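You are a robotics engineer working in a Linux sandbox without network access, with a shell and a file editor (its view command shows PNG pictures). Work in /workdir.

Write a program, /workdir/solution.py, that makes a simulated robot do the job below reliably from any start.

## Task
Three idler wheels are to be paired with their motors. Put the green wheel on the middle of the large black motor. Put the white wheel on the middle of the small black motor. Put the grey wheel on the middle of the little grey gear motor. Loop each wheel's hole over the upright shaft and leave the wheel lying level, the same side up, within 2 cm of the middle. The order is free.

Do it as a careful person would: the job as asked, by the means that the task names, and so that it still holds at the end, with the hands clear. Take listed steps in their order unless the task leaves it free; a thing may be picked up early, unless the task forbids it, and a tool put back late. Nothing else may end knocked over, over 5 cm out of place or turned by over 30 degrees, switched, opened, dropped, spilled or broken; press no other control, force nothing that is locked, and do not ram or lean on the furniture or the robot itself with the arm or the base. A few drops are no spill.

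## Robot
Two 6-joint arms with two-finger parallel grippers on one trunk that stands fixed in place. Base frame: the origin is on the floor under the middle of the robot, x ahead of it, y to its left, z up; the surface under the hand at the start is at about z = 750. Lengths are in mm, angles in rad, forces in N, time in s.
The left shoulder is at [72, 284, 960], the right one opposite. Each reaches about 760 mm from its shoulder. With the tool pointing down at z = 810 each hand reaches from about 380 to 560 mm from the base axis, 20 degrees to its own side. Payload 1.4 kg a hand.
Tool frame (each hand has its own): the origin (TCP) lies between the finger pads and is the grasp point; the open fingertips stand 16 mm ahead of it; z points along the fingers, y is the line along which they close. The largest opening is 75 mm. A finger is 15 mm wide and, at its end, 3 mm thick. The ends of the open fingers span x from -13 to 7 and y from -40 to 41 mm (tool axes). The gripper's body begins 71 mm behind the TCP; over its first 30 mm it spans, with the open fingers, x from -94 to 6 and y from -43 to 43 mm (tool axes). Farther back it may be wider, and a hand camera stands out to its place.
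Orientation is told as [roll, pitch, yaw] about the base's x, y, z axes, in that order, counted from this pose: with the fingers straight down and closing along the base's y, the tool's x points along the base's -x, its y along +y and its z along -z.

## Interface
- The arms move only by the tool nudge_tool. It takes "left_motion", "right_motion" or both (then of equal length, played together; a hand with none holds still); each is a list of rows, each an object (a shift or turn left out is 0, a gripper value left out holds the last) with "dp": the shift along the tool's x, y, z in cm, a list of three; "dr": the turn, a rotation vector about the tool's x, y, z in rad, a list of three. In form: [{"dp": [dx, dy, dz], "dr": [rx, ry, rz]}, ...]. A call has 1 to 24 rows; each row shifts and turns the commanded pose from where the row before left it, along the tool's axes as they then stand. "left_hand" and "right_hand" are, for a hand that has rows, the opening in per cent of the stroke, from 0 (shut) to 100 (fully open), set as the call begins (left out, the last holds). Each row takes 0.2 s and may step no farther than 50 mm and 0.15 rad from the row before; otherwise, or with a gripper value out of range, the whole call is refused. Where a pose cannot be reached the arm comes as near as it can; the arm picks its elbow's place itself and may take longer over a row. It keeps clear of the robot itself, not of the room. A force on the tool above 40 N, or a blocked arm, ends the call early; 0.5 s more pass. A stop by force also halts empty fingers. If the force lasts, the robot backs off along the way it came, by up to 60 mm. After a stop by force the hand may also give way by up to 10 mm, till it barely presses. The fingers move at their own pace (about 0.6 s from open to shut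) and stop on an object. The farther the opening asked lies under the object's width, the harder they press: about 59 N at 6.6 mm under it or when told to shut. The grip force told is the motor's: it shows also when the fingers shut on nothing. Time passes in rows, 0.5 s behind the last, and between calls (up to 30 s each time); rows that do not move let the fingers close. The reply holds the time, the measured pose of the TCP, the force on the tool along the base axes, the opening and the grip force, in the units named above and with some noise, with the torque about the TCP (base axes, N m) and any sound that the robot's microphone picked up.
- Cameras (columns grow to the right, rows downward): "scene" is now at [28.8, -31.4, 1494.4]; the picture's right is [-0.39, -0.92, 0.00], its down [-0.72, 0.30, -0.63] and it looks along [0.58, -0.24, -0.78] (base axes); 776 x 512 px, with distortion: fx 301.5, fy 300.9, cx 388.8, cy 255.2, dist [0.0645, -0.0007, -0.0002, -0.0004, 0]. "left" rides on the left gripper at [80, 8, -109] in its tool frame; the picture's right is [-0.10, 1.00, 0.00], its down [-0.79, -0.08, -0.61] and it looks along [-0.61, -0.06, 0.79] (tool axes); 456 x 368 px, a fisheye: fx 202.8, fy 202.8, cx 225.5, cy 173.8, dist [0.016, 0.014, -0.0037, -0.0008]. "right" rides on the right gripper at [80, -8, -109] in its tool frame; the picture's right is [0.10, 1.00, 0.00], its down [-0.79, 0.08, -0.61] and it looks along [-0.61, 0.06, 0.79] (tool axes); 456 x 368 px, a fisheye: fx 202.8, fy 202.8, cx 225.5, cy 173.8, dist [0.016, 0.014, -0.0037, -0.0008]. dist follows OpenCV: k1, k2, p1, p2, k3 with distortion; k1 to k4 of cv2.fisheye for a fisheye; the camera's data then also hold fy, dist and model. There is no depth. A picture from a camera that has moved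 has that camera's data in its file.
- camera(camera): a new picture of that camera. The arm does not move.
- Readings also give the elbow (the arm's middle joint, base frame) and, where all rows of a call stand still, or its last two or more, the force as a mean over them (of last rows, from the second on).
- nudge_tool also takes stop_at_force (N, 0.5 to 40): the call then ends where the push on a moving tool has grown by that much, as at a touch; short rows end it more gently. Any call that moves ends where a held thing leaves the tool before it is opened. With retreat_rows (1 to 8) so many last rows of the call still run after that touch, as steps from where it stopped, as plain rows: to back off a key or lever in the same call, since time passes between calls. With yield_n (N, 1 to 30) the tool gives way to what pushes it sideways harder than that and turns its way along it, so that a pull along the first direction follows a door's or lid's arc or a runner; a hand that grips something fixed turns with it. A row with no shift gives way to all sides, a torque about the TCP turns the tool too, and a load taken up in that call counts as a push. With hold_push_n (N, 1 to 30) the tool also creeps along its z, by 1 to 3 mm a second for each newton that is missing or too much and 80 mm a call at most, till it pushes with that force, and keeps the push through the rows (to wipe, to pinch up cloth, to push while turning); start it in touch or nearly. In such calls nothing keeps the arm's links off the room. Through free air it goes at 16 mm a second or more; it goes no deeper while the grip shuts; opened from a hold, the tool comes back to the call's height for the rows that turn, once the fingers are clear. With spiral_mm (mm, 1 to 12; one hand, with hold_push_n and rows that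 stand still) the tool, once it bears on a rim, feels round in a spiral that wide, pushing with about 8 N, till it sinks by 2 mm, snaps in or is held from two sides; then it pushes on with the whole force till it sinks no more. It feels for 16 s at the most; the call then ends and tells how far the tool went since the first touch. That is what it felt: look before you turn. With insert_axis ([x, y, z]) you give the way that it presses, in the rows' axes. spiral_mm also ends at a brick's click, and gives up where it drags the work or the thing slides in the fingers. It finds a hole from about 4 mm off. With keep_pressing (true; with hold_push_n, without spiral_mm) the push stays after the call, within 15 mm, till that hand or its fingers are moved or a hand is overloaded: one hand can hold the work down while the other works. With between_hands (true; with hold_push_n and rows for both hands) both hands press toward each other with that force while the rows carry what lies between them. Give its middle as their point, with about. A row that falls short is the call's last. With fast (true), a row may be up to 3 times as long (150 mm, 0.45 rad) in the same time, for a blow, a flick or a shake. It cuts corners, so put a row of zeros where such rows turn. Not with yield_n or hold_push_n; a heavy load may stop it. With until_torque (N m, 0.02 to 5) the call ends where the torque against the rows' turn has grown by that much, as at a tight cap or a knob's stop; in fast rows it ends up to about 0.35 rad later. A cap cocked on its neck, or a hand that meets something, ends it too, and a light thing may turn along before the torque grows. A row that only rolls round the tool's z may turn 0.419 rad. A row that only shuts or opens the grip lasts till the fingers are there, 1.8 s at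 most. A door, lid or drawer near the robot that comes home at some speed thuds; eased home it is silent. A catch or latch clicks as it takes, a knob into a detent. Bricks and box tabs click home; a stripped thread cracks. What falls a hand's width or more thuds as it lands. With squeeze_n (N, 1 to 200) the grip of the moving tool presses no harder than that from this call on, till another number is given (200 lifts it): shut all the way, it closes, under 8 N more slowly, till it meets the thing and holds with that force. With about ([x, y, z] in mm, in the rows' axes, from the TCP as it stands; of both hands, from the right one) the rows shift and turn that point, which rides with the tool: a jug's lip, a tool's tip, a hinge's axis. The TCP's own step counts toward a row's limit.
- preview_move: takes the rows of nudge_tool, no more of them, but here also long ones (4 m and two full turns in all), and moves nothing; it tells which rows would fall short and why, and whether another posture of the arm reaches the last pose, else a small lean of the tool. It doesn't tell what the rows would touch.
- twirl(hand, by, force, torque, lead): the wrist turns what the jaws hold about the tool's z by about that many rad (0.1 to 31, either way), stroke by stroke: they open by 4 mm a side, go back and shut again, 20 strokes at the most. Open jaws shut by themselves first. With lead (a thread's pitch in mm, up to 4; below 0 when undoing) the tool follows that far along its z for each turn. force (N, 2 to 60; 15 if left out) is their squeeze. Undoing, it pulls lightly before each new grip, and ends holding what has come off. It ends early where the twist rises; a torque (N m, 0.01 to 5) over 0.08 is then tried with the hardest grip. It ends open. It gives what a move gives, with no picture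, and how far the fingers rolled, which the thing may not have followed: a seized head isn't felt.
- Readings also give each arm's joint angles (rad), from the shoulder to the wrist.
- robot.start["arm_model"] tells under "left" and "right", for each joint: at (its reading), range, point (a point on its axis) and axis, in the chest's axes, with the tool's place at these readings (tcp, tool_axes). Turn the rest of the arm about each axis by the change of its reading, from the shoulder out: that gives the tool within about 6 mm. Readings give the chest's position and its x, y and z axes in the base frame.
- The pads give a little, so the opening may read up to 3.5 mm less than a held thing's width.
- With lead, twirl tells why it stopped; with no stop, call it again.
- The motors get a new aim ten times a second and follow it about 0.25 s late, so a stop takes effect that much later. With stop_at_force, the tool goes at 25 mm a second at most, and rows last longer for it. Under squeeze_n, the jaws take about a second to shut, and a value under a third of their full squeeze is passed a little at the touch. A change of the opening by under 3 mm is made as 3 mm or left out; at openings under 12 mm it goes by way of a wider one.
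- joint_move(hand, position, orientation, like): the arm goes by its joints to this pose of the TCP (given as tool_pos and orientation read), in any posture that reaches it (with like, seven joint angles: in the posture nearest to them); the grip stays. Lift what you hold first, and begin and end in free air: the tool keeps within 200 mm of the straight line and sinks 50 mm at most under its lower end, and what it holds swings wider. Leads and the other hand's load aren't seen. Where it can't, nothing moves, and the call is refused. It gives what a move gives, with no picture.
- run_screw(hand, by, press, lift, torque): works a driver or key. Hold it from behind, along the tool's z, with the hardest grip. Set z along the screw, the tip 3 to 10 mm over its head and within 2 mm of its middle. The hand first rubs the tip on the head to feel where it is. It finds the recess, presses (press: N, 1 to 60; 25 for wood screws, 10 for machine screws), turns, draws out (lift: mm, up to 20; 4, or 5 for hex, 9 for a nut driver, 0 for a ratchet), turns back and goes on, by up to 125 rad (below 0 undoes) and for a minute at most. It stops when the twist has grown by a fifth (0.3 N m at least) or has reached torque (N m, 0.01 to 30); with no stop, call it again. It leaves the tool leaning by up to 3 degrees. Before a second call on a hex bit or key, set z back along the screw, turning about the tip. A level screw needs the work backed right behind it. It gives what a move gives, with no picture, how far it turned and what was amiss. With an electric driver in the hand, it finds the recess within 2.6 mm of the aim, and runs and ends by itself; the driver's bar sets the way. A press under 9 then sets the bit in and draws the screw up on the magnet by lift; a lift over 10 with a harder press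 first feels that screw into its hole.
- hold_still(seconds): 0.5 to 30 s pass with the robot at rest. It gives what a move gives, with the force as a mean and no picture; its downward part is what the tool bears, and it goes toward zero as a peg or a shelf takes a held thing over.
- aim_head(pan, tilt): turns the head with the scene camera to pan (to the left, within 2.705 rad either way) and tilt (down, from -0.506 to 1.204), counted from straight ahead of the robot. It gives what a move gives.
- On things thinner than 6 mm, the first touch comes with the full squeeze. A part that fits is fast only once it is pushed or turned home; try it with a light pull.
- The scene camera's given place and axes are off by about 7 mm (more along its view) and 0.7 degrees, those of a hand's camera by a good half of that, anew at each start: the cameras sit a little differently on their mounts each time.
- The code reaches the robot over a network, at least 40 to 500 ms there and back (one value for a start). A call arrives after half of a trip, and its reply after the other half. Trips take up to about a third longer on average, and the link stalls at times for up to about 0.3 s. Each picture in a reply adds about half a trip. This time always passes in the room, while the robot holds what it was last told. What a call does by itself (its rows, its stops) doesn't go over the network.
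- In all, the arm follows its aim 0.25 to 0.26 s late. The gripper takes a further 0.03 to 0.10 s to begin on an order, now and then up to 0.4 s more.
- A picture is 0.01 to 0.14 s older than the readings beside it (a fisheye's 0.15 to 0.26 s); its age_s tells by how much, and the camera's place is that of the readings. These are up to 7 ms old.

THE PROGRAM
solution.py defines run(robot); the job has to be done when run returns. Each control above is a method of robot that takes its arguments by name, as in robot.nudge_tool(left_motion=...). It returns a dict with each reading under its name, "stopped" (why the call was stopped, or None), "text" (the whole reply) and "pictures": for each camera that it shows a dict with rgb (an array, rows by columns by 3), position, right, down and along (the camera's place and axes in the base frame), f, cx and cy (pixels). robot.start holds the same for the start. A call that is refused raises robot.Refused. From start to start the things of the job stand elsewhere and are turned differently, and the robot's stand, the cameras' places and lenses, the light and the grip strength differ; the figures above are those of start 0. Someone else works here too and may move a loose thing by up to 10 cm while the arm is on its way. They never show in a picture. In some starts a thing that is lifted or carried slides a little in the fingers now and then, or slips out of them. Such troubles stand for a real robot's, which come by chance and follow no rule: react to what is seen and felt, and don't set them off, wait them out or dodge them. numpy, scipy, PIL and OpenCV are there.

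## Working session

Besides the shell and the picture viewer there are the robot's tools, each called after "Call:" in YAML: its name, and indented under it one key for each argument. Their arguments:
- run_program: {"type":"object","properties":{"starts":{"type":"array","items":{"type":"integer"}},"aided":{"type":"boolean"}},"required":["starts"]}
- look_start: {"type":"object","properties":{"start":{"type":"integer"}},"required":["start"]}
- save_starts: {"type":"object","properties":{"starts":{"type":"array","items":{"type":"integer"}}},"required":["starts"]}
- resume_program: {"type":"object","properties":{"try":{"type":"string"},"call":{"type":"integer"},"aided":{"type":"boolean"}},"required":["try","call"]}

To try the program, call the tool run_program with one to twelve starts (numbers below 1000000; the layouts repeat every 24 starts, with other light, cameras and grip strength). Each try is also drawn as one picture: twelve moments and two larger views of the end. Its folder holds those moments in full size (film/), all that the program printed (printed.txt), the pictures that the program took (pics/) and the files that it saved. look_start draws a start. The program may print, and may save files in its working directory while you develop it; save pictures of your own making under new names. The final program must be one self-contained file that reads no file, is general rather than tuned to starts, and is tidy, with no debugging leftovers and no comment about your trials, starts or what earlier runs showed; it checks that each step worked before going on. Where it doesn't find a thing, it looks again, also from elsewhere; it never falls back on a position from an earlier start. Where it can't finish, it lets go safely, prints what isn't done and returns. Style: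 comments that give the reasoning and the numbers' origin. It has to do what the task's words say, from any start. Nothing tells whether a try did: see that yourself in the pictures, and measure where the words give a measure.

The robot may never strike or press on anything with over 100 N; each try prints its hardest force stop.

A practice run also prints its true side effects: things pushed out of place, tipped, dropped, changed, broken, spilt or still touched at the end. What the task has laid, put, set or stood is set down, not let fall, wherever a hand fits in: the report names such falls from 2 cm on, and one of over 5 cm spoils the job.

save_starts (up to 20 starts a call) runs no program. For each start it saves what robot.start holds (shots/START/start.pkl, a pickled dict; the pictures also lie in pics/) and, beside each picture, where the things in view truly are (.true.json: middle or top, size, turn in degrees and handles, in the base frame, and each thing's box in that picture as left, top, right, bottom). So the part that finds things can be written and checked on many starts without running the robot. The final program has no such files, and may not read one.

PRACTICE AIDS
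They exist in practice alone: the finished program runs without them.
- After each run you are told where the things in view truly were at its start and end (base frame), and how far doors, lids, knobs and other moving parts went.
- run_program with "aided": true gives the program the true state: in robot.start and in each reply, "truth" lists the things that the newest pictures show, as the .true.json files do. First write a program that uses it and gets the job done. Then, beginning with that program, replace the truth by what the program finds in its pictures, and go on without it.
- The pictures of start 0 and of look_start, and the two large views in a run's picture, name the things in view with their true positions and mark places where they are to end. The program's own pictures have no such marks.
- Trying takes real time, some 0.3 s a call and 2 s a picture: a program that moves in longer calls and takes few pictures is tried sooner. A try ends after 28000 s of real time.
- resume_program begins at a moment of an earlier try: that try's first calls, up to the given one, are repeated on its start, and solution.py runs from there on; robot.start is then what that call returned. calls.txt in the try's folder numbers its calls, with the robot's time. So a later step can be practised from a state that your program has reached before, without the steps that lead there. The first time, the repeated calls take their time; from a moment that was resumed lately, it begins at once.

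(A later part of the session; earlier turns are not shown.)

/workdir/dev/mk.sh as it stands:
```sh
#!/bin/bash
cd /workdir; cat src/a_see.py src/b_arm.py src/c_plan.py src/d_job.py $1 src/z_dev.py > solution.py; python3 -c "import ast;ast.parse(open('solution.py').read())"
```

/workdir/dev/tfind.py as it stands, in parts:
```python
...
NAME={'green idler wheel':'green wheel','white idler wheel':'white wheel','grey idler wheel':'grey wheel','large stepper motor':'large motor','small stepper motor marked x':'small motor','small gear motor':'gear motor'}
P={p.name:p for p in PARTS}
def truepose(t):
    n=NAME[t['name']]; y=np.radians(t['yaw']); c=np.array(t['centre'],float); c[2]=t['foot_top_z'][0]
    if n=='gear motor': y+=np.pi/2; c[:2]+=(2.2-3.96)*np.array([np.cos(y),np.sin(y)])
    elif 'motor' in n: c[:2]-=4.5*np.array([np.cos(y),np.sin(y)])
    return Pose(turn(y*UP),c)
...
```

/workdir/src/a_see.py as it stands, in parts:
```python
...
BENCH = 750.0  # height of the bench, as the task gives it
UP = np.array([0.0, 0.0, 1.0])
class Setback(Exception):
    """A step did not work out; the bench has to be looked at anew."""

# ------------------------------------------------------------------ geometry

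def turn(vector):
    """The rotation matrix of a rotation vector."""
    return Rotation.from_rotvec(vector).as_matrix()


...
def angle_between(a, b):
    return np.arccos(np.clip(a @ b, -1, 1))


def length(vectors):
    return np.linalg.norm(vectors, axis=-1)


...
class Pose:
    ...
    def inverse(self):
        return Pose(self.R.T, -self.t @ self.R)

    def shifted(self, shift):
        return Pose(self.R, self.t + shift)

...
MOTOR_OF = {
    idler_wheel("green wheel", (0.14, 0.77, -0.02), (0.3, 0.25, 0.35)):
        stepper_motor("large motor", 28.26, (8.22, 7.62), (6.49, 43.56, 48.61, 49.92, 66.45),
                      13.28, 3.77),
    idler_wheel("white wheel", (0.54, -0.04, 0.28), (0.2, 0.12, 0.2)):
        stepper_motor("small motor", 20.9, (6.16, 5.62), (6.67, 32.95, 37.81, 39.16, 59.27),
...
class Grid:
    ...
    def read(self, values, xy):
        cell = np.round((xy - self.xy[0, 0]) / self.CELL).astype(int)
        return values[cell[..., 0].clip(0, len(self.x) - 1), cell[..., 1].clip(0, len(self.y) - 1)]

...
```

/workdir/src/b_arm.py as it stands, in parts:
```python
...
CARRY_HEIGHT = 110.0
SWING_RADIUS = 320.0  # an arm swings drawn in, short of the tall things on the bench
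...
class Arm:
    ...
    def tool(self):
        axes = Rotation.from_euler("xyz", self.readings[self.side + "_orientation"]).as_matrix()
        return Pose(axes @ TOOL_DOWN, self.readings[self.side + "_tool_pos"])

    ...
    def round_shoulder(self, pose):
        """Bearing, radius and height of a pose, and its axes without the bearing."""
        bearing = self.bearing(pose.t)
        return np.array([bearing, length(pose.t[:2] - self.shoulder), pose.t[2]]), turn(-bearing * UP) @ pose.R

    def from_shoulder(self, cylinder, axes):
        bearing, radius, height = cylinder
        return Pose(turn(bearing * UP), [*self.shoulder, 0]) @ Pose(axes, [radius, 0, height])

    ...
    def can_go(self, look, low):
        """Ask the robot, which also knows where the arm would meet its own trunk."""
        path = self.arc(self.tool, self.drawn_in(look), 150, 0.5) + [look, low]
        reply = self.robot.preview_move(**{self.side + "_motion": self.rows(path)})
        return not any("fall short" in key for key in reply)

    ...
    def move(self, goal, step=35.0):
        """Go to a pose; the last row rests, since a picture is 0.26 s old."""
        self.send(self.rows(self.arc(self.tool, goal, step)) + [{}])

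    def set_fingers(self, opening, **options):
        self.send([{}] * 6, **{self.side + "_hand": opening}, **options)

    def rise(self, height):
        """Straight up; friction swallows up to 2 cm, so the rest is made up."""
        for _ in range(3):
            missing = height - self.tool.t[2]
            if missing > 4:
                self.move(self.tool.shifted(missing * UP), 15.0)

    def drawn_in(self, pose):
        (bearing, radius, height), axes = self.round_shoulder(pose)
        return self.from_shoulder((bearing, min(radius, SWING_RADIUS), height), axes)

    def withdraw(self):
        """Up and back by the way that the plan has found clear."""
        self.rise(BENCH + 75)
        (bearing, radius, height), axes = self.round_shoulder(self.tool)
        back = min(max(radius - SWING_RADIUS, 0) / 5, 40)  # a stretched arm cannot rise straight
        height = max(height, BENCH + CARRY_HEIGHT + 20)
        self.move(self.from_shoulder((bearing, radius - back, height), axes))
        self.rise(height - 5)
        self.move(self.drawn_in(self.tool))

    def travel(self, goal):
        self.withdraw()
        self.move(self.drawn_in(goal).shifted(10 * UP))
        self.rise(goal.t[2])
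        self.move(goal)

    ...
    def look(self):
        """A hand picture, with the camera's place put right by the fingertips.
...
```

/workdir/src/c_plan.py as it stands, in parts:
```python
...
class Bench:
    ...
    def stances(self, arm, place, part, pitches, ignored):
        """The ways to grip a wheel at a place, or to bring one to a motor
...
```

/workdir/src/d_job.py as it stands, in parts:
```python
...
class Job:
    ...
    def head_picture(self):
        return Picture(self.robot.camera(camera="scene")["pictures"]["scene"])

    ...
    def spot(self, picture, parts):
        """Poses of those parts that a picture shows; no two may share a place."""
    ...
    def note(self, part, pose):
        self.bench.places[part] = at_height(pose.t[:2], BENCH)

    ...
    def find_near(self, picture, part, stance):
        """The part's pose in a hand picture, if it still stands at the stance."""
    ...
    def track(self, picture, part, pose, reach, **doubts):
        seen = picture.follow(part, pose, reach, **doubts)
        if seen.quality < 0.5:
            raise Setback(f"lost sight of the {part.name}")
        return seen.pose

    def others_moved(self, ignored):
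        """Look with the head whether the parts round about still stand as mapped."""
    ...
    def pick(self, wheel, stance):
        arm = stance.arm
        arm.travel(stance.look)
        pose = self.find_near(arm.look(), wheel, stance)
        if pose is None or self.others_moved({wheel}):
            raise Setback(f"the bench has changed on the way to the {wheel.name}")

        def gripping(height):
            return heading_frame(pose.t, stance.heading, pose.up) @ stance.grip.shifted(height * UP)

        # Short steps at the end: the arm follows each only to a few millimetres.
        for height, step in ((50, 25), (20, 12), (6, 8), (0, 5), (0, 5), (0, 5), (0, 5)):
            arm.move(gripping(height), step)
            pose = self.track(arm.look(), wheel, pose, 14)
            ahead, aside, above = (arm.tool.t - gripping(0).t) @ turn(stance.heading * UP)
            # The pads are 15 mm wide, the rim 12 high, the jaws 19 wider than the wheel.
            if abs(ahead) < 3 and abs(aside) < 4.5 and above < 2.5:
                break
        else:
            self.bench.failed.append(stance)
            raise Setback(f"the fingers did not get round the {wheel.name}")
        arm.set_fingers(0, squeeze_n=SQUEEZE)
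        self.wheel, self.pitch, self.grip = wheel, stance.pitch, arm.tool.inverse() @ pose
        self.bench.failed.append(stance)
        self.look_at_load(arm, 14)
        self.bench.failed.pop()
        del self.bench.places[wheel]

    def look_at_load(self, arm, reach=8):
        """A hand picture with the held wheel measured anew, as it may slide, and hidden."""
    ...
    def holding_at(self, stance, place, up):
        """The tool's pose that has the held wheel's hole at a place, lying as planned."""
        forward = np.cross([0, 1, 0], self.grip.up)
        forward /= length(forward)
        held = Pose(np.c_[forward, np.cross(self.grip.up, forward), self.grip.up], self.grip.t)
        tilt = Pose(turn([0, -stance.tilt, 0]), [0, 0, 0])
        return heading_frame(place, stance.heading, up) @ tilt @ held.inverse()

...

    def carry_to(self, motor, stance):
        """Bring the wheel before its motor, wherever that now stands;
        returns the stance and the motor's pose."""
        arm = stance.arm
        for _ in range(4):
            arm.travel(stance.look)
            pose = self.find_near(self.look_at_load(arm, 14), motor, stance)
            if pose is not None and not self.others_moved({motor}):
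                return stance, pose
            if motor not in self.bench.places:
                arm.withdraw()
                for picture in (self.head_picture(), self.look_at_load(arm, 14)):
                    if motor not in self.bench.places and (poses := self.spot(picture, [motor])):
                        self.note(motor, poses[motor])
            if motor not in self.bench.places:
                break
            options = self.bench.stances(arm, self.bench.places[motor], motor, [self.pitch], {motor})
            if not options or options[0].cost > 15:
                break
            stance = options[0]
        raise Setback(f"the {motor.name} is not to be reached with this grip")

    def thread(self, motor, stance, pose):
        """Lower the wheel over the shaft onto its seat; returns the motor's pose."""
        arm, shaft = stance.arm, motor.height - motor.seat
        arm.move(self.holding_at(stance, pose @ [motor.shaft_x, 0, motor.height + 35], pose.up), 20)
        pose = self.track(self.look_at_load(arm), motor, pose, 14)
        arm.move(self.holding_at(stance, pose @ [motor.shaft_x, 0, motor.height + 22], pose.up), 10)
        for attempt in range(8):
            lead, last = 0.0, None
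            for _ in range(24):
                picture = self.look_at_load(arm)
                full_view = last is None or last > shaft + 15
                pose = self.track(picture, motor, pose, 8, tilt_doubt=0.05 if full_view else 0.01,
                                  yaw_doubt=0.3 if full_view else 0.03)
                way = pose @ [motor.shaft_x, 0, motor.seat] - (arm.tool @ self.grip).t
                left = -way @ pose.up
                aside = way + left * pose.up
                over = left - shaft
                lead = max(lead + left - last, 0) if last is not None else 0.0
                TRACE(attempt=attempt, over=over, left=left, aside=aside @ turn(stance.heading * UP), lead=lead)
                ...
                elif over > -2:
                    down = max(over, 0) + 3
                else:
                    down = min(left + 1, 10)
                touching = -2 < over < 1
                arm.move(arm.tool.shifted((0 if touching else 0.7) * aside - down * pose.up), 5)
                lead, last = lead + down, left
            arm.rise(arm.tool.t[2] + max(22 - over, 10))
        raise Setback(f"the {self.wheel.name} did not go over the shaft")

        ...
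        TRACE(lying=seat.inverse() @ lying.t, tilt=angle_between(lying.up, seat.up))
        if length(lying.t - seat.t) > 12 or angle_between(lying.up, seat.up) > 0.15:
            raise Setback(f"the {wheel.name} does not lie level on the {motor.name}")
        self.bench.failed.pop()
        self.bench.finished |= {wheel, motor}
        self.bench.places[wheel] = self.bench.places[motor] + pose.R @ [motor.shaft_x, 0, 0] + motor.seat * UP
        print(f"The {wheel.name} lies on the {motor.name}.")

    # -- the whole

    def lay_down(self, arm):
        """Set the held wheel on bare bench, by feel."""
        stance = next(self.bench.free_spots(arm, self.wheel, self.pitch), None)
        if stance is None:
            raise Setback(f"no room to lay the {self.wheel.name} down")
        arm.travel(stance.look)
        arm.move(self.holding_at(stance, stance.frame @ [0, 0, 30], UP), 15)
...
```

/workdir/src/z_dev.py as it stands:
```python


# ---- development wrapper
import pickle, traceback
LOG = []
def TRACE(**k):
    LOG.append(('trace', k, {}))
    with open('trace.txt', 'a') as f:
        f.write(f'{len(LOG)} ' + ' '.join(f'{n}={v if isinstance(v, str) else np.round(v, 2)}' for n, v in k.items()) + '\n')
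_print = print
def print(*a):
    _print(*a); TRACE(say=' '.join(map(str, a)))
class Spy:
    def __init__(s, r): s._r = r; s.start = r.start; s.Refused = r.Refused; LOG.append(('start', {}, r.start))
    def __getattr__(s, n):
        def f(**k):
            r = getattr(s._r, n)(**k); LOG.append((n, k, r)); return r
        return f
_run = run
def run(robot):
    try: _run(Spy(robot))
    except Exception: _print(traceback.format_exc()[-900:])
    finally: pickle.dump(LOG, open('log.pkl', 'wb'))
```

View /workdir/runs/011_start20/film.png

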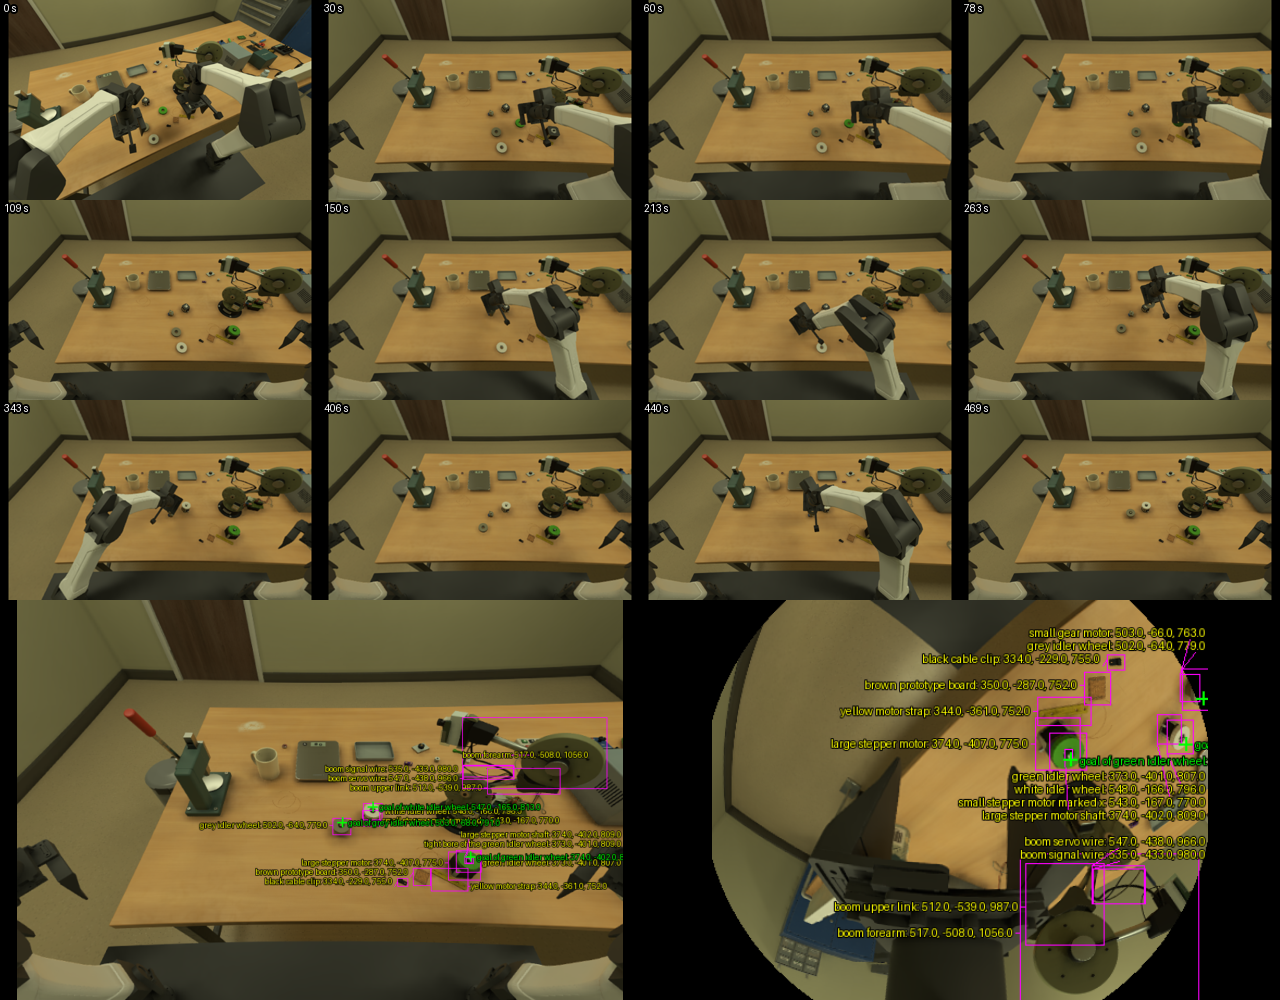

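```bash
cd /workdir; cat > dev/ana.py <<'E'
import sys; sys.path.insert(0,'dev')
from tfind import *
exec(open('src/b_arm.py').read())
MOT={w.name:m for w,m in MOTOR_OF.items()}
def load(run): return pickle.load(open(run+'/log.pkl','rb'))
def shaft_xy(tr,mname):
    T={t['name']:t for t in tr}
    for n,t in T.items():
        if 'shaft' in n and n.split()[0]==mname.split()[0]: return np.array(t['pivot'][:2])
    t=[t for t in tr if NAME.get(t['name'])==mname]
    return (truepose(t[0])@[P[mname].shaft_x,0,0])[:2] if t else None
def threads(run):
    log=load(run); last=None; out=[]
    for i,(n,k,r) in enumerate(log):
        if 'left_tool_pos' in r: last=r
        if n=='camera': pic=r
        if n=='trace' and 'wheel' in k: w=k['wheel']; side=k['arm']
        if n=='trace' and 'over' in k:
            tr=pic.get('truth',[]); tw=[t for t in tr if NAME.get(t['name'])==w]; s=shaft_xy(tr,MOT[w].name)
            a=np.array(Rotation.from_euler('xyz',last[side+'_orientation']).as_matrix()[:,1]); hd=np.arctan2(-a[0],a[1])
            true=np.r_[(np.r_[s-tw[0]['centre'][:2],0]@turn(hd*UP))[:2],tw[0]['centre'][2]-756-MOT[w].seat] if tw and s is not None else np.full(3,np.nan)
            out.append((i,w,side,k,true,pic))
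    return out
if __name__=='__main__':
  for run in sys.argv[1:]:
    g={}
    for i,w,side,k,true,pic in threads(run): g.setdefault((w,side,'hi' if k['over']>15 else 'lo'),[]).append(np.r_[k['aside'][:2],k['left']]-true)
    for key,v in g.items(): print(run[5:],key,len(v),np.nanmean(v,0),np.nanstd(v,0))
E
python3 dev/ana.py runs/011_start20; python3 - <<'E'
import sys; sys.path.insert(0,'dev')
from ana import *
log=load('runs/011_start20')
for i in range(13,26):
    n,k,r=log[i]; print(i,n,r.get('right_tool_pos'),r.get('right_orientation'),len(k.get('right_motion',[])))
print({k:v for k,v in log[11][2].items() if k not in('pictures','truth')})
ims=[r['pictures']['right']['rgb'] for n,k,r in log[14:26] if n=='camera' and k['camera']=='right']
th=threads('runs/011_start20'); ims+=[t[5]['pictures'][t[2]]['rgb'] for t in th if t[0] in(161,511)]
ims=[cv2.resize(np.clip(im[20:200,130:330]*1.3,0,255).astype(np.uint8),None,fx=2,fy=2,interpolation=cv2.INTER_CUBIC) for im in ims]
cv2.imwrite('dev/m0.png',np.hstack(ims)[:,:,::-1])
print([t for t in th[10][5]['truth'] if 'gear' in t['name'] or 'grey' in t['name']])
E
```

```text
011_start20 ('green wheel', 'right', 'hi') 2 [ 0.37  0.13 -0.87] [0.01 0.01 0.25]
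011_start20 ('green wheel', 'right', 'lo') 5 [-1.04 -0.02 -1.03] [0.75 0.17 0.38]
011_start20 ('grey wheel', 'right', 'hi') 23 [ 0.72 -0.94  0.27] [0.53 0.69 0.39]
011_start20 ('grey wheel', 'right', 'lo') 16 [ 0.37 -0.32  0.51] [0.89 0.52 0.44]
011_start20 ('white wheel', 'right', 'hi') 2 [ 0.29 -0.96 -0.08] [0.18 0.07 0.14]
011_start20 ('white wheel', 'right', 'lo') 5 [-0.16 -0.91 -0.2 ] [0.38 0.15 0.25]
011_start20 ('grey wheel', 'left', 'hi') 24 [ 0.25 -0.03 -0.36] [0.58 0.39 0.42]
011_start20 ('grey wheel', 'left', 'lo') 4 [ 0.96 -0.19  0.72] [0.31 0.36 0.11]
13 trace None None 0
14 nudge_tool [196.4, -471.7, 978.4] [-0.003, -0.002, -0.894] 2
15 nudge_tool [196.5, -471.7, 978.4] [-0.003, -0.002, -0.894] 2
16 nudge_tool [379.2, -251.8, 895.1] [0.007, -0.566, 0.143] 15
17 nudge_tool [389.5, -249.5, 872.8] [0.005, -0.543, 0.15] 2
18 camera None None 0
19 camera None None 0
20 nudge_tool [441.5, -241.7, 818.3] [0.0, -0.54, 0.15] 5
21 camera None None 0
22 nudge_tool [446.0, -250.7, 790.2] [-0.003, -0.556, 0.155] 4
23 camera None None 0
24 trace None None 0
25 nudge_tool [441.4, -251.5, 815.6] [-0.003, -0.539, 0.155] 4
{'stopped': None, 'text': 'every row is in reach', 'every row is in reach': ''}
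[{'name': 'grey idler wheel', 'centre': [511.0, -66.0, 799.0], 'size': [56.0, 55.0, 12.0], 'yaw': 114.0, 'tilt': 1, 'foot_top_z': [793.0, 806.0]}, {'name': 'small gear motor', 'centre': [509.0, -67.0, 763.0], 'size': [44.0, 36.0, 27.0], 'yaw': 20.0, 'tilt': 0, 'foot_top_z': [750.0, 777.0]}, {'name': 'tight bore of the grey idler wheel', 'centre': [511.0, -66.0, 802.0], 'moves': 'slides', 'axis': [0.0, 0.02, -1.0], 'now': 0.0, 'shut_open': [0.0, 5.0]}, {'name': 'gear motor shaft', 'centre': [509.0, -65.0, 783.0], 'moves': 'turns', 'axis': [0.0, 0.0, 1.0], 'pivot': [509.0, -65.0, 777.0], 'now': 0.0, 'shut_open': [0.0, 360.0]}]
```

View /workdir/dev/m0.png

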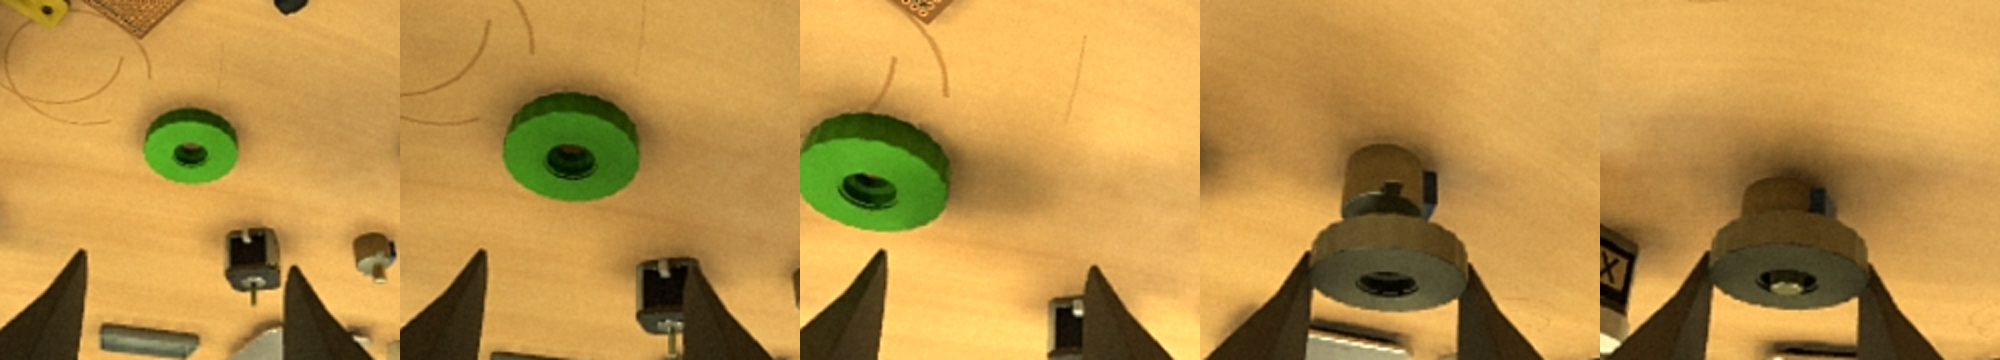

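```bash
cd /workdir; python3 - <<'E'
s=open('src/d_job.py').read()
old=s[s.index("    def carry_to(self, motor, stance):"):s.index("    # -- the whole")]
new='''    def carry_to(self, motor, stance):
        """Bring the wheel before its motor, wherever that now stands;
        returns the stance and the motor's pose."""
        arm = stance.arm
        for _ in range(4):
            arm.travel(stance.look)
            pose = self.find_near(self.look_at_load(arm, 14), motor, stance)
            if pose is not None and not self.others_moved({motor}):
                return stance, pose
            if motor not in self.bench.places:
                arm.withdraw()
                for picture in (self.head_picture(), self.look_at_load(arm, 14)):
                    if motor not in self.bench.places and (poses := self.spot(picture, [motor])):
                        self.note(motor, poses[motor])
            if motor not in self.bench.places:
                break
            options = self.bench.stances(arm, self.bench.places[motor], motor, [self.pitch], {motor})
            if not options or options[0].cost > 15:
                break
            stance = options[0]
        raise Setback(f"the {motor.name} is not to be reached with this grip")

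    def thread(self, motor, stance, pose):
        """Lower the wheel over the shaft onto its seat; returns the motor's pose."""
        arm, shaft = stance.arm, motor.height - motor.seat
        for height, step in ((45, 20), (28, 10)):
            arm.move(self.holding_at(stance, pose @ [motor.shaft_x, 0, motor.height + height], pose.up), step)
            pose = self.track(self.look_at_load(arm), motor, pose, 14)
        side = turn(stance.heading * UP)[:, 1]
        # A tilted wheel meets the motor's edge before its hole is down.
        down_at = 1.0 + 0.55 * motor.radius * stance.tilt
        pressed, tries, waits = 0.0, 0, 0
        for _ in range(90):
            way = pose @ [motor.shaft_x, 0, motor.seat] - (arm.tool @ self.grip).t
            left = -way @ pose.up
            aside = way + left * pose.up
            over = left - shaft
            touching = abs(over) < 2 or left < down_at + 4
            pressed = max(pressed + left, 0) if touching else 0.0
            TRACE(tries=tries, over=over, left=left, aside=aside @ turn(stance.heading * UP), pressed=pressed)
            if left < down_at or (over < -2 and pressed > 6.5):
                return pose
            if pressed > 6.5:
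                tries += 1
                if tries == 8:
                    break
                arm.rise(arm.tool.t[2] + 26)
                pressed, waits = -1e3, 0
            else:
                shift = 0.7 * aside * (not touching)
                if over > 9:
                    down = min(over - 5, 7)
                    if over < 24 and abs(aside @ side) > 0.45 * motor.play and waits < 8:
                        down, waits = 0.5, waits + 1
                        shift += 0.4 * np.sign(aside @ side) * side
                elif over > 2 and length(aside) > 0.7 * motor.play:
                    down = 1.5
                elif over > -2:
                    down = max(over, 0) + 3.5
                else:
                    down = min(left + 1, 10)
                arm.move(arm.tool.shifted(shift - down * pose.up), 5)
                pressed += down - left
            pose = self.track(self.look_at_load(arm), motor, pose, 8, tilt_doubt=0.05 if over > 22 else 0.01,
                              yaw_doubt=0.3 if over > 22 else 0.03)
        raise Setback(f"the {self.wheel.name} did not go over the shaft")

    def let_go(self, arm):
        arm.set_fingers(100)
        self.wheel = None

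    def place(self, wheel, stance):
        motor, arm = MOTOR_OF[wheel], stance.arm
        for last_try in (False, False, True):
            stance, pose = self.carry_to(motor, stance)
            try:
                pose = self.thread(motor, stance, pose)
                break
            except OutOfSight as reason:
                if last_try or reason.part is not motor:
                    raise
                print(f"The {motor.name} is no longer where it stood.")
        self.let_go(arm)
        arm.rise(arm.tool.t[2] + 35)
        seat = pose.shifted(pose.R @ [motor.shaft_x, 0, motor.seat])
        lying = self.track(arm.look(), wheel, seat, 14, tilt_doubt=0.15)
        TRACE(lying=seat.inverse() @ lying.t, tilt=angle_between(lying.up, seat.up))
        if length(lying.t - seat.t) > 12 or angle_between(lying.up, seat.up) > 0.15:
            raise Setback(f"the {wheel.name} does not lie level on the {motor.name}")
        self.bench.finished |= {wheel, motor}
        self.bench.places[wheel] = self.bench.places[motor] + pose.R @ [motor.shaft_x, 0, 0] + motor.seat * UP
        print(f"The {wheel.name} lies on the {motor.name}.")

'''
s=s.replace(old,new).replace('raise Setback(f"lost sight of the {part.name}")','raise OutOfSight(part)')
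s=s.replace('''                    break
                arm.rise(arm.tool.t[2] + 26)''','''                    break
                arm.rise(arm.tool.t[2] + 26)''').replace('''        raise Setback(f"the {self.wheel.name} did not go over the shaft")''','''        self.bench.failed.append(stance)
        raise Setback(f"the {self.wheel.name} did not go over the shaft")''')
open('src/d_job.py','w').write(s)
s=open('src/a_see.py').read()
s=s.replace('''# ------------------------------------------------------------------ geometry''','''class OutOfSight(Setback):
    def __init__(self, part):
        super().__init__(f"the {part.name} is not where it just was")
        self.part = part


# ------------------------------------------------------------------ geometry''')
open('src/a_see.py','w').write(s)
s=open('src/b_arm.py').read()
old=s[s.index("    def withdraw(self):"):s.index("    def travel(self, goal):")]
new='''    def withdraw(self):
        """Up and back by the way that the plan has found clear."""
        self.rise(BENCH + 75)
        (bearing, radius, height), axes = self.round_shoulder(self.tool)
        height = max(height, BENCH + CARRY_HEIGHT + 20)
        if radius > SWING_RADIUS + 10:
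            back = min((radius - SWING_RADIUS) / 5, 40)  # a stretched arm cannot rise straight
            self.move(self.from_shoulder((bearing, radius - back, height), axes))
            self.rise(height - 5)
            self.move(self.drawn_in(self.tool))
        self.rise(height - 5)

'''
s=s.replace(old,new).replace('return not any("fall short" in key for key in reply)','return "fall short" not in reply["text"]')
open('src/b_arm.py','w').write(s)
E
dev/mk.sh; grep -h -o "fall short[^']*" -r runs/*/printed.txt | head -3
cat > dev/sum.py <<'E'
import sys; sys.path.insert(0,'dev')
from ana import *
for run in sys.argv[1:]:
    log=load(run); print('==',run[5:]); line=''
    for i,(n,k,r) in enumerate(log):
        if n!='trace': continue
        if 'wheel' in k: print(f" {i} {k['wheel'][:5]} {k['arm'][0]} p{k['pitch']:.2f} t{k['tilt']} turn{np.round(k['turns'],1)} c{np.round(k['cost'],1)} r{np.round(k['r'])}"); st=0
        elif 'over' in k: st+=1; lastk=k
        elif 'lying' in k: print(f"   steps {st} tries {lastk['tries']} left {lastk['left']:.1f} lying {np.round(k['lying'],1)} tilt {k['tilt']:.2f}")
        elif 'say' in k and 'lies on' not in k['say']: print('  ',i,k['say'][:200])
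E
```

```text
fall short: row 1 (row 1: the arm is stretched; short by 82.0 mm and 0.0 rad; no clear posture reaches the last pose from here)
fall short
```

Call:
run_program:
  starts: [0,3,7,14]
  aided: true

```text
start 0: the program ran to its end; ended at 214 s after 174 calls; force stops 0; side effects: none; picture: runs/012_start0/film.png
truly, at the start (base frame, mm): green idler wheel middle [578.0, -292.0, 756.0], turned 134.0 degrees; large stepper motor middle [343.0, -439.0, 775.0], turned -86.0 degrees; white idler wheel middle [455.0, -235.0, 756.0], turned -161.0 degrees; small stepper motor marked x middle [655.0, -190.0, 770.0], turned -94.0 degrees; grey idler wheel middle [456.0, -127.0, 756.0], turned 88.0 degrees; small gear motor middle [618.0, 26.0, 763.0], turned 99.0 degrees; brown prototype board middle [350.0, -267.0, 752.0], turned 59.0 degrees; black cable clip middle [334.0, -209.0, 755.0], turned 63.0 degrees; yellow motor strap middle [348.0, -343.0, 752.0], turned 63.0 degrees; large stepper motor shaft middle [343.0, -435.0, 809.0], turned to 0.0 degrees (shut 0.0, open 360.0); boom signal wire middle [535.0, -383.0, 980.0]; boom servo wire middle [547.0, -388.0, 966.0]; boom turntable middle [557.0, -399.0, 852.0], turned to -0.0 degrees (shut 0.0, open 20.0); boom upper link middle [512.0, -489.0, 987.0], turned to -0.0 degrees (shut 0.0, open 20.0); boom forearm middle [517.0, -458.0, 1056.0], turned to 0.0 degrees (shut 0.0, open 25.0); boom video cable middle [581.0, -394.0, 980.0]
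truly, at the end (base frame, mm): green idler wheel middle [345.0, -436.0, 807.0], turned 178.0 degrees; large stepper motor middle [343.0, -439.0, 775.0], turned -86.0 degrees; white idler wheel middle [655.0, -186.0, 796.0], turned -160.0 degrees; small stepper motor marked x middle [655.0, -190.0, 770.0], turned -94.0 degrees; grey idler wheel middle [618.0, 25.0, 779.0], turned 110.0 degrees; small gear motor middle [619.0, 25.0, 763.0], turned 99.0 degrees; large stepper motor shaft middle [343.0, -435.0, 809.0], turned to -0.0 degrees (shut 0.0, open 360.0); tight bore of the green idler wheel middle [345.0, -436.0, 809.0], slid to 0.0 (shut 0.0, open 5.0); yellow motor strap middle [348.0, -343.0, 752.0], turned 63.0 degrees; boom upper link middle [512.0, -489.0, 987.0], turned to -0.0 degrees (shut 0.0, open 20.0); boom forearm middle [517.0, -458.0, 1056.0], turned to 0.0 degrees (shut 0.0, open 25.0); water bottle middle [310.0, -750.0, 854.0], turned 90.0 degrees; brown prototype board middle [350.0, -267.0, 752.0], turned 59.0 degrees; boom signal wire middle [535.0, -383.0, 980.0]; boom servo wire middle [547.0, -388.0, 966.0]; black cable clip middle [334.0, -209.0, 755.0], turned 63.0 degrees
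truly, parts that move: large stepper motor shaft turns from 0 (shut) to 360 (open) degrees: 0 at the start, 0 to 0 on the way, -0 at the end; boom turntable turns from 0 (shut) to 20 (open) degrees: -0 at the start, -0 to -0 on the way, -0 at the end; boom upper link turns from 0 (shut) to 20 (open) degrees: -0 at the start, -0 to -0 on the way, -0 at the end; boom forearm turns from 0 (shut) to 25 (open) degrees: 0 at the start, 0 to 0 on the way, 0 at the end; tight bore of the white idler wheel slides from 0 (shut) to 5 (open) mm: 0 at the start, 0 to 0 on the way, 0 at the end; tight bore of the grey idler wheel slides from 0 (shut) to 5 (open) mm: 0 at the start, 0 to 0 on the way, 0 at the end; tight bore of the green idler wheel slides from 0 (shut) to 5 (open) mm: 0 at the start, 0 to 0 on the way, 0 at the end; lens focus ring turns from 0 (shut) to 120 (open) degrees: 0 at the start, 0 to 0 on the way, 0 at the end
The white wheel lies on the small motor.
The grey wheel lies on the gear motor.
The green wheel lies on the large motor.

start 3: the program ran to its end; ended at 185 s after 164 calls; force stops 0; side effects: none; picture: runs/012_start3/film.png
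truly, at the start (base frame, mm): green idler wheel middle [617.0, 306.0, 756.0], turned 21.0 degrees; large stepper motor middle [567.0, 135.0, 775.0], turned 23.0 degrees; white idler wheel middle [402.0, 416.0, 756.0], turned 23.0 degrees; small stepper motor marked x middle [539.0, 400.0, 770.0], turned -30.0 degrees; grey idler wheel middle [242.0, 369.0, 756.0], turned 5.0 degrees; small gear motor middle [489.0, 535.0, 763.0], turned -81.0 degrees; tight bore of the grey idler wheel middle [242.0, 369.0, 758.0], slid to 0.0 (shut 0.0, open 5.0); gear motor shaft middle [490.0, 535.0, 783.0], turned to 0.0 degrees (shut 0.0, open 360.0); black cable clip middle [386.0, 228.0, 755.0], turned 108.0 degrees; brown prototype board middle [438.0, 198.0, 752.0], turned 104.0 degrees; yellow motor strap middle [491.0, 143.0, 752.0], turned 108.0 degrees; lens focus ring middle [706.0, 385.0, 1041.0], turned to 0.0 degrees (shut 0.0, open 120.0); camera head middle [712.0, 339.0, 1034.0], turned to 0.0 degrees (shut 0.0, open 40.0); boom signal wire middle [684.0, 213.0, 980.0]; boom servo wire middle [697.0, 218.0, 966.0]; camera head lead middle [735.0, 293.0, 1010.0]
truly, at the end (base frame, mm): green idler wheel middle [564.0, 133.0, 807.0], turned -21.0 degrees; large stepper motor middle [567.0, 135.0, 775.0], turned 23.0 degrees; white idler wheel middle [537.0, 402.0, 796.0], turned 15.0 degrees; small stepper motor marked x middle [539.0, 400.0, 770.0], turned -30.0 degrees; grey idler wheel middle [242.0, 369.0, 756.0], turned 5.0 degrees; small gear motor middle [489.0, 535.0, 763.0], turned -81.0 degrees; tight bore of the grey idler wheel middle [242.0, 369.0, 758.0], slid to 0.0 (shut 0.0, open 5.0); gear motor shaft middle [490.0, 535.0, 783.0], turned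 to 0.0 degrees (shut 0.0, open 360.0); black cable clip middle [386.0, 228.0, 755.0], turned 108.0 degrees; tight bore of the white idler wheel middle [537.0, 402.0, 798.0], slid to 0.0 (shut 0.0, open 5.0); brown prototype board middle [438.0, 198.0, 752.0], turned 104.0 degrees
truly, parts that move: tight bore of the grey idler wheel slides from 0 (shut) to 5 (open) mm: 0 at the start, 0 to 0 on the way, 0 at the end; gear motor shaft turns from 0 (shut) to 360 (open) degrees: 0 at the start, 0 to 0 on the way, 0 at the end; lens focus ring turns from 0 (shut) to 120 (open) degrees: 0 at the start, 0 to 0 on the way, 0 at the end; camera head turns from 0 (shut) to 40 (open) degrees: 0 at the start, 0 to 0 on the way, 0 at the end; press lever turns from 0 (shut) to 125 (open) degrees: -0 at the start, -0 to -0 on the way, -0 at the end; press ram slides from 0 (shut) to 34 (open) mm: 0 at the start, 0 to 0 on the way, 0 at the end; tight bore of the white idler wheel slides from 0 (shut) to 5 (open) mm: 0 at the start, 0 to 0 on the way, 0 at the end; large stepper motor shaft turns from 0 (shut) to 360 (open) degrees: 0 at the start, 0 to 0 on the way, 0 at the end
The white wheel lies on the small motor.
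Setback: the green wheel is not where it just was.
The green wheel lies on the large motor.
Not done: the grey wheel is not on the gear motor.

start 7: the program ran to its end; ended at 272 s after 238 calls; force stops 0; side effects: none; picture: runs/012_start7/film.png
truly, at the start (base frame, mm): green idler wheel middle [481.0, -287.0, 756.0], turned -110.0 degrees; large stepper motor middle [278.0, -400.0, 775.0], turned -52.0 degrees; white idler wheel middle [443.0, -157.0, 756.0], turned 156.0 degrees; small stepper motor marked x middle [560.0, -119.0, 770.0], turned 44.0 degrees; grey idler wheel middle [379.0, 77.0, 756.0], turned -142.0 degrees; small gear motor middle [514.0, -28.0, 763.0], turned 95.0 degrees; large stepper motor shaft middle [275.0, -396.0, 809.0], turned to 0.0 degrees (shut 0.0, open 360.0); boom signal wire middle [535.0, -383.0, 980.0]; black cable clip middle [334.0, -230.0, 755.0], turned 63.0 degrees; brown prototype board middle [350.0, -288.0, 752.0], turned 59.0 degrees; boom servo wire middle [547.0, -388.0, 966.0]; gear motor shaft middle [512.0, -28.0, 783.0], turned to 0.0 degrees (shut 0.0, open 360.0); yellow motor strap middle [348.0, -364.0, 752.0], turned 63.0 degrees; boom forearm middle [517.0, -458.0, 1056.0], turned to 0.0 degrees (shut 0.0, open 25.0); boom upper link middle [512.0, -489.0, 987.0], turned to -0.0 degrees (shut 0.0, open 20.0); boom video cable middle [581.0, -394.0, 980.0]
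truly, at the end (base frame, mm): green idler wheel middle [481.0, -287.0, 756.0], turned -110.0 degrees; large stepper motor middle [278.0, -400.0, 775.0], turned -52.0 degrees; white idler wheel middle [559.0, -122.0, 796.0], turned 155.0 degrees; small stepper motor marked x middle [560.0, -119.0, 770.0], turned 44.0 degrees; grey idler wheel middle [509.0, -32.0, 779.0], turned -175.0 degrees; small gear motor middle [511.0, -31.0, 763.0], turned 97.0 degrees; large stepper motor shaft middle [275.0, -396.0, 809.0], turned to 0.0 degrees (shut 0.0, open 360.0); yellow motor strap middle [348.0, -364.0, 752.0], turned 63.0 degrees; bottle cap middle [310.0, -750.0, 966.0], turned 90.0 degrees; boom upper link middle [512.0, -489.0, 987.0], turned to -0.0 degrees (shut 0.0, open 20.0); water bottle middle [310.0, -750.0, 854.0], turned 90.0 degrees; boom forearm middle [517.0, -458.0, 1056.0], turned to 0.0 degrees (shut 0.0, open 25.0); brown prototype board middle [350.0, -288.0, 752.0], turned 59.0 degrees; boom signal wire middle [535.0, -383.0, 980.0]; boom servo wire middle [547.0, -388.0, 966.0]; black cable clip middle [334.0, -230.0, 755.0], turned 63.0 degrees
truly, parts that move: large stepper motor shaft turns from 0 (shut) to 360 (open) degrees: 0 at the start, 0 to 0 on the way, 0 at the end; gear motor shaft turns from 0 (shut) to 360 (open) degrees: 0 at the start, 0 to 0 on the way, 0 at the end; boom forearm turns from 0 (shut) to 25 (open) degrees: 0 at the start, 0 to 0 on the way, 0 at the end; boom upper link turns from 0 (shut) to 20 (open) degrees: -0 at the start, -0 to -0 on the way, -0 at the end; boom turntable turns from 0 (shut) to 20 (open) degrees: -0 at the start, -0 to -0 on the way, -0 at the end; camera head turns from 0 (shut)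 to 40 (open) degrees: 0 at the start, 0 to 0 on the way, 0 at the end; tight bore of the white idler wheel slides from 0 (shut) to 5 (open) mm: 0 at the start, 0 to 0 on the way, 0 at the end; tight bore of the green idler wheel slides from 0 (shut) to 5 (open) mm: 0 at the start, 0 to 0 on the way, 0 at the end
The white wheel lies on the small motor.
Setback: the fingers did not get round the grey wheel.
The grey wheel lies on the gear motor.
Not done: the green wheel is not on the large motor.

start 14: the program ran to its end; ended at 216 s after 212 calls; force stops 0; side effects: none; picture: runs/012_start14/film.png
truly, at the start (base frame, mm): green idler wheel middle [614.0, -263.0, 756.0], turned -139.0 degrees; large stepper motor middle [348.0, -209.0, 775.0], turned -98.0 degrees; white idler wheel middle [338.0, 19.0, 756.0], turned -169.0 degrees; small stepper motor marked x middle [576.0, 30.0, 770.0], turned -8.0 degrees; grey idler wheel middle [609.0, 125.0, 756.0], turned -114.0 degrees; small gear motor middle [491.0, 43.0, 763.0], turned 11.0 degrees; boom upper link middle [512.0, -489.0, 987.0], turned to -0.0 degrees (shut 0.0, open 20.0); boom forearm middle [517.0, -458.0, 1056.0], turned to 0.0 degrees (shut 0.0, open 25.0); bottle cap middle [310.0, -750.0, 966.0], turned 90.0 degrees; boom signal wire middle [535.0, -383.0, 980.0]; boom servo wire middle [547.0, -388.0, 966.0]; water bottle middle [310.0, -750.0, 854.0], turned 90.0 degrees; black cable clip middle [405.0, -54.0, 755.0], turned 63.0 degrees; boom video cable middle [581.0, -394.0, 980.0]; large stepper motor shaft middle [349.0, -205.0, 809.0], turned to 0.0 degrees (shut 0.0, open 360.0); boom turntable middle [557.0, -399.0, 852.0], turned to -0.0 degrees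 (shut 0.0, open 20.0)
truly, at the end (base frame, mm): green idler wheel middle [347.0, -205.0, 807.0], turned -125.0 degrees; large stepper motor middle [348.0, -209.0, 775.0], turned -98.0 degrees; white idler wheel middle [572.0, 32.0, 796.0], turned 175.0 degrees; small stepper motor marked x middle [576.0, 30.0, 770.0], turned -8.0 degrees; grey idler wheel middle [492.0, 44.0, 779.0], turned -129.0 degrees; small gear motor middle [491.0, 43.0, 763.0], turned 11.0 degrees; bottle cap middle [310.0, -750.0, 966.0], turned 90.0 degrees; boom upper link middle [508.0, -489.0, 985.0], turned to -1.0 degrees (shut 0.0, open 20.0); boom forearm middle [513.0, -459.0, 1055.0], turned to -0.4 degrees (shut 0.0, open 25.0); water bottle middle [310.0, -750.0, 854.0], turned 90.0 degrees; boom signal wire middle [535.0, -384.0, 980.0]; tight bore of the green idler wheel middle [347.0, -205.0, 809.0], slid to 0.0 (shut 0.0, open 5.0); large stepper motor shaft middle [349.0, -205.0, 809.0], turned to -0.0 degrees (shut 0.0, open 360.0); boom servo wire middle [547.0, -389.0, 967.0]; boom turntable middle [557.0, -399.0, 852.0], turned to -1.8 degrees (shut 0.0, open 20.0); boom video cable middle [580.0, -396.0, 981.0]
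truly, parts that move: boom upper link turns from 0 (shut) to 20 (open) degrees: -0 at the start, -1 to -0 on the way, -1 at the end; boom forearm turns from 0 (shut) to 25 (open) degrees: 0 at the start, -0.4 to 0 on the way, -0.4 at the end; large stepper motor shaft turns from 0 (shut) to 360 (open) degrees: 0 at the start, 0 to 0 on the way, -0 at the end; boom turntable turns from 0 (shut) to 20 (open) degrees: -0 at the start, -1.8 to -0 on the way, -1.8 at the end; gear motor shaft turns from 0 (shut) to 360 (open) degrees: 0 at the start, 0 to 0 on the way, 0 at the end; press ram slides from 0 (shut) to 34 (open) mm: 0 at the start, 0 to 0 on the way, 0 at the end; tight bore of the grey idler wheel slides from 0 (shut) to 5 (open) mm: 0 at the start, 0 to 0 on the way, 0 at the end; shaft of the small stepper motor marked x turns from 0 (shut) to 360 (open) degrees: -0 at the start, -0 to -0 on the way, 0 at the end
The grey wheel lies on the gear motor.
The white wheel lies on the small motor.
The green wheel lies on the large motor.
```

```bash
cd /workdir; python3 dev/sum.py runs/012*; python3 dev/ana.py runs/012* | grep grey; python3 - <<'E'
import sys; sys.path.insert(0,'dev')
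from ana import *
from collections import Counter
import re
for s in (3,7):
    log=load(f'runs/012_start{s}'); pv=[(len(list(k.values())[0]),r['text']) for n,k,r in log if n=='preview_move' and 'short' in r['text']]
    print(s,len(pv)); print(pv[-30]); print(pv[-15]); print(pv[-1])
log=load('runs/012_start14')
for i,(n,k,r) in enumerate(log):
    if 'right_tool_pos' in r: last=r
    if n=='camera':
        t=[t['now'] for t in r['truth'] if t['name'] in('boom turntable',)]
        if t and i>150: print(i,k['camera'],t,last['right_tool_pos'],end=' | ')
print([t for t in log[0][2]['truth'] if 'boom' in t['name']][:0])
E
```

```text
== 012_start0
 11 white r p0.64 t0.0 turn[0. 0.] c[0. 0.] r[396. 604.]
   steps 8 tries 0 left -0.1 lying [ 1.3 -1.3  0.6] tilt 0.01
 76 grey  l p0.80 t0.0 turn[0. 0.] c[0.4 0.9] r[575. 619.]
   steps 9 tries 0 left 0.7 lying [2.2 2.8 1.2] tilt 0.01
 144 green r p0.72 t0.0 turn[-1.2  0. ] c[4.1 0.1] r[513. 304.]
   steps 10 tries 0 left 0.9 lying [3.3 0.1 0.9] tilt 0.00
== 012_start14
 8 grey  l p0.64 t0.0 turn[0. 0.] c[0.1 0. ] r[585. 512.]
   steps 32 tries 1 left 0.9 lying [ 0.6 -0.2  1.3] tilt 0.03
 145 white r p0.72 t0.0 turn[0. 0.] c[0.  0.1] r[424. 613.]
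   steps 8 tries 0 left 0.2 lying [ 3.3 -1.1  0.7] tilt 0.01
 209 green r p0.48 t0.0 turn[0. 0.] c[0.2 0.1] r[561. 307.]
   steps 8 tries 0 left -0.7 lying [1.9 1.4 0.5] tilt 0.01
== 012_start3
 11 white l p0.56 t0.0 turn[0. 0.] c[0. 0.] r[353. 475.]
   steps 8 tries 0 left -0.0 lying [ 2.9 -3.5  0.7] tilt 0.01
 76 green l p0.64 t0.0 turn[0. 0.] c[0. 0.] r[544. 520.]
   83 Setback: the green wheel is not where it just was.
 98 green l p0.72 t0.0 turn[0.2 0. ] c[0.4 0.1] r[615. 519.]
   steps 8 tries 0 left 0.9 lying [ 3.3 -2.   1.4] tilt 0.01
   189 Not done: the grey wheel is not on the gear motor.
== 012_start7
 10 white r p0.56 t0.0 turn[0. 0.] c[0. 0.] r[405. 522.]
   steps 7 tries 0 left 0.1 lying [ 0.3 -2.3  0.4] tilt 0.01
 72 grey  l p0.64 t0.0 turn[0. 0.] c[0. 0.] r[386. 556.]
   91 Setback: the fingers did not get round the grey wheel.
 106 grey  r p0.56 t0.0 turn[ 0.  -0.2] c[0.  0.1] r[489. 526.]
   steps 24 tries 1 left 0.2 lying [-0.1  2.5  0.9] tilt 0.02
   278 Not done: the green wheel is not on the large motor.
012_start0 ('grey wheel', 'left', 'hi') 5 [1.1  0.38 0.53] [0.42 0.32 0.38]
012_start0 ('grey wheel', 'left', 'lo') 4 [1.34 0.35 0.29] [0.56 0.16 0.35]
012_start14 ('grey wheel', 'left', 'hi') 13 [ 0.03 -0.12  0.2 ] [0.88 0.38 0.37]
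012_start14 ('grey wheel', 'left', 'lo') 19 [ 0.09 -0.17 -0.06] [0.63 0.33 0.42]
012_start7 ('grey wheel', 'right', 'hi') 13 [-0.28 -0.65 -0.14] [0.53 0.49 0.42]
012_start7 ('grey wheel', 'right', 'lo') 11 [-0.37 -0.74 -0.45] [0.82 0.43 0.67]
3 33
(4, "left hand would fall short: row 2, 3, 4 (row 2: the arm would meet the robot's body; short by 53.0 mm and 0.227 rad; no clear posture reaches the last pose from here; it does with the tool turned by [-0.105, 0.244, 0.0] rad about the base axes)")
(5, "left hand would fall short: row 5 (row 5: the arm would meet the robot's body; short by 20.0 mm and 0.0 rad; no clear posture reaches the last pose from here; it does with the tool turned by [-0.209, 0.175, 0.0] rad about the base axes)")
(5, "left hand would fall short: row 5 (row 5: the arm would meet the robot's body; short by 9.0 mm and 0.0 rad; no clear posture reaches the last pose from here; it does with the tool turned by [-0.157, 0.209, -0.035] rad about the base axes)")
7 31
(5, "right hand would fall short: row 3, 4, 5 (row 3: the arm would meet the robot's body; short by 43.0 mm and 0.227 rad; another posture of the arm reaches the last pose)")
(5, "right hand would fall short: row 2, 3, 4, 5 (row 2: the arm would meet the robot's body; short by 14.0 mm and 0.087 rad; no clear posture reaches the last pose from here; it does with the tool turned by [-0.052, 0.227, -0.122] rad about the base axes)")
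(4, "right hand would fall short: row 2, 3, 4 (row 2: the arm would meet the robot's body; short by 32.0 mm and 0.14 rad; another posture of the arm reaches the last pose)")
206 scene [-0.0] [198.1, -471.0, 981.4] | 212 right [-0.0] [580.4, -269.3, 874.8] | 213 scene [-0.0] [580.4, -269.3, 874.8] | 215 right [-1.5] [609.6, -260.6, 821.1] | 217 right [-1.5] [615.7, -260.2, 791.8] | 219 right [-1.5] [610.4, -263.0, 774.1] | 221 right [-1.5] [608.5, -264.6, 768.0] | 223 right [-1.5] [608.8, -265.1, 768.2] | 230 right [-1.8] [318.3, -220.7, 882.6] | 231 scene [-1.8] [318.3, -220.7, 882.6] | 233 right [-1.8] [341.9, -207.9, 877.5] | 235 right [-1.8] [345.2, -202.8, 867.4] | 238 right [-1.8] [341.8, -203.1, 860.9] | 241 right [-1.8] [342.1, -203.0, 853.5] | 244 right [-1.8] [341.5, -202.9, 846.2] | 247 right [-1.8] [341.9, -203.0, 841.7] | 250 right [-1.8] [342.2, -203.8, 832.5] | 253 right [-1.8] [340.8, -204.2, 823.0] | 256 right [-1.8] [341.5, -203.9, 819.1] | 261 right [-1.8] [338.0, -205.0, 853.4] | 269 scene [-1.8] [198.3, -470.9, 980.7] | []
```

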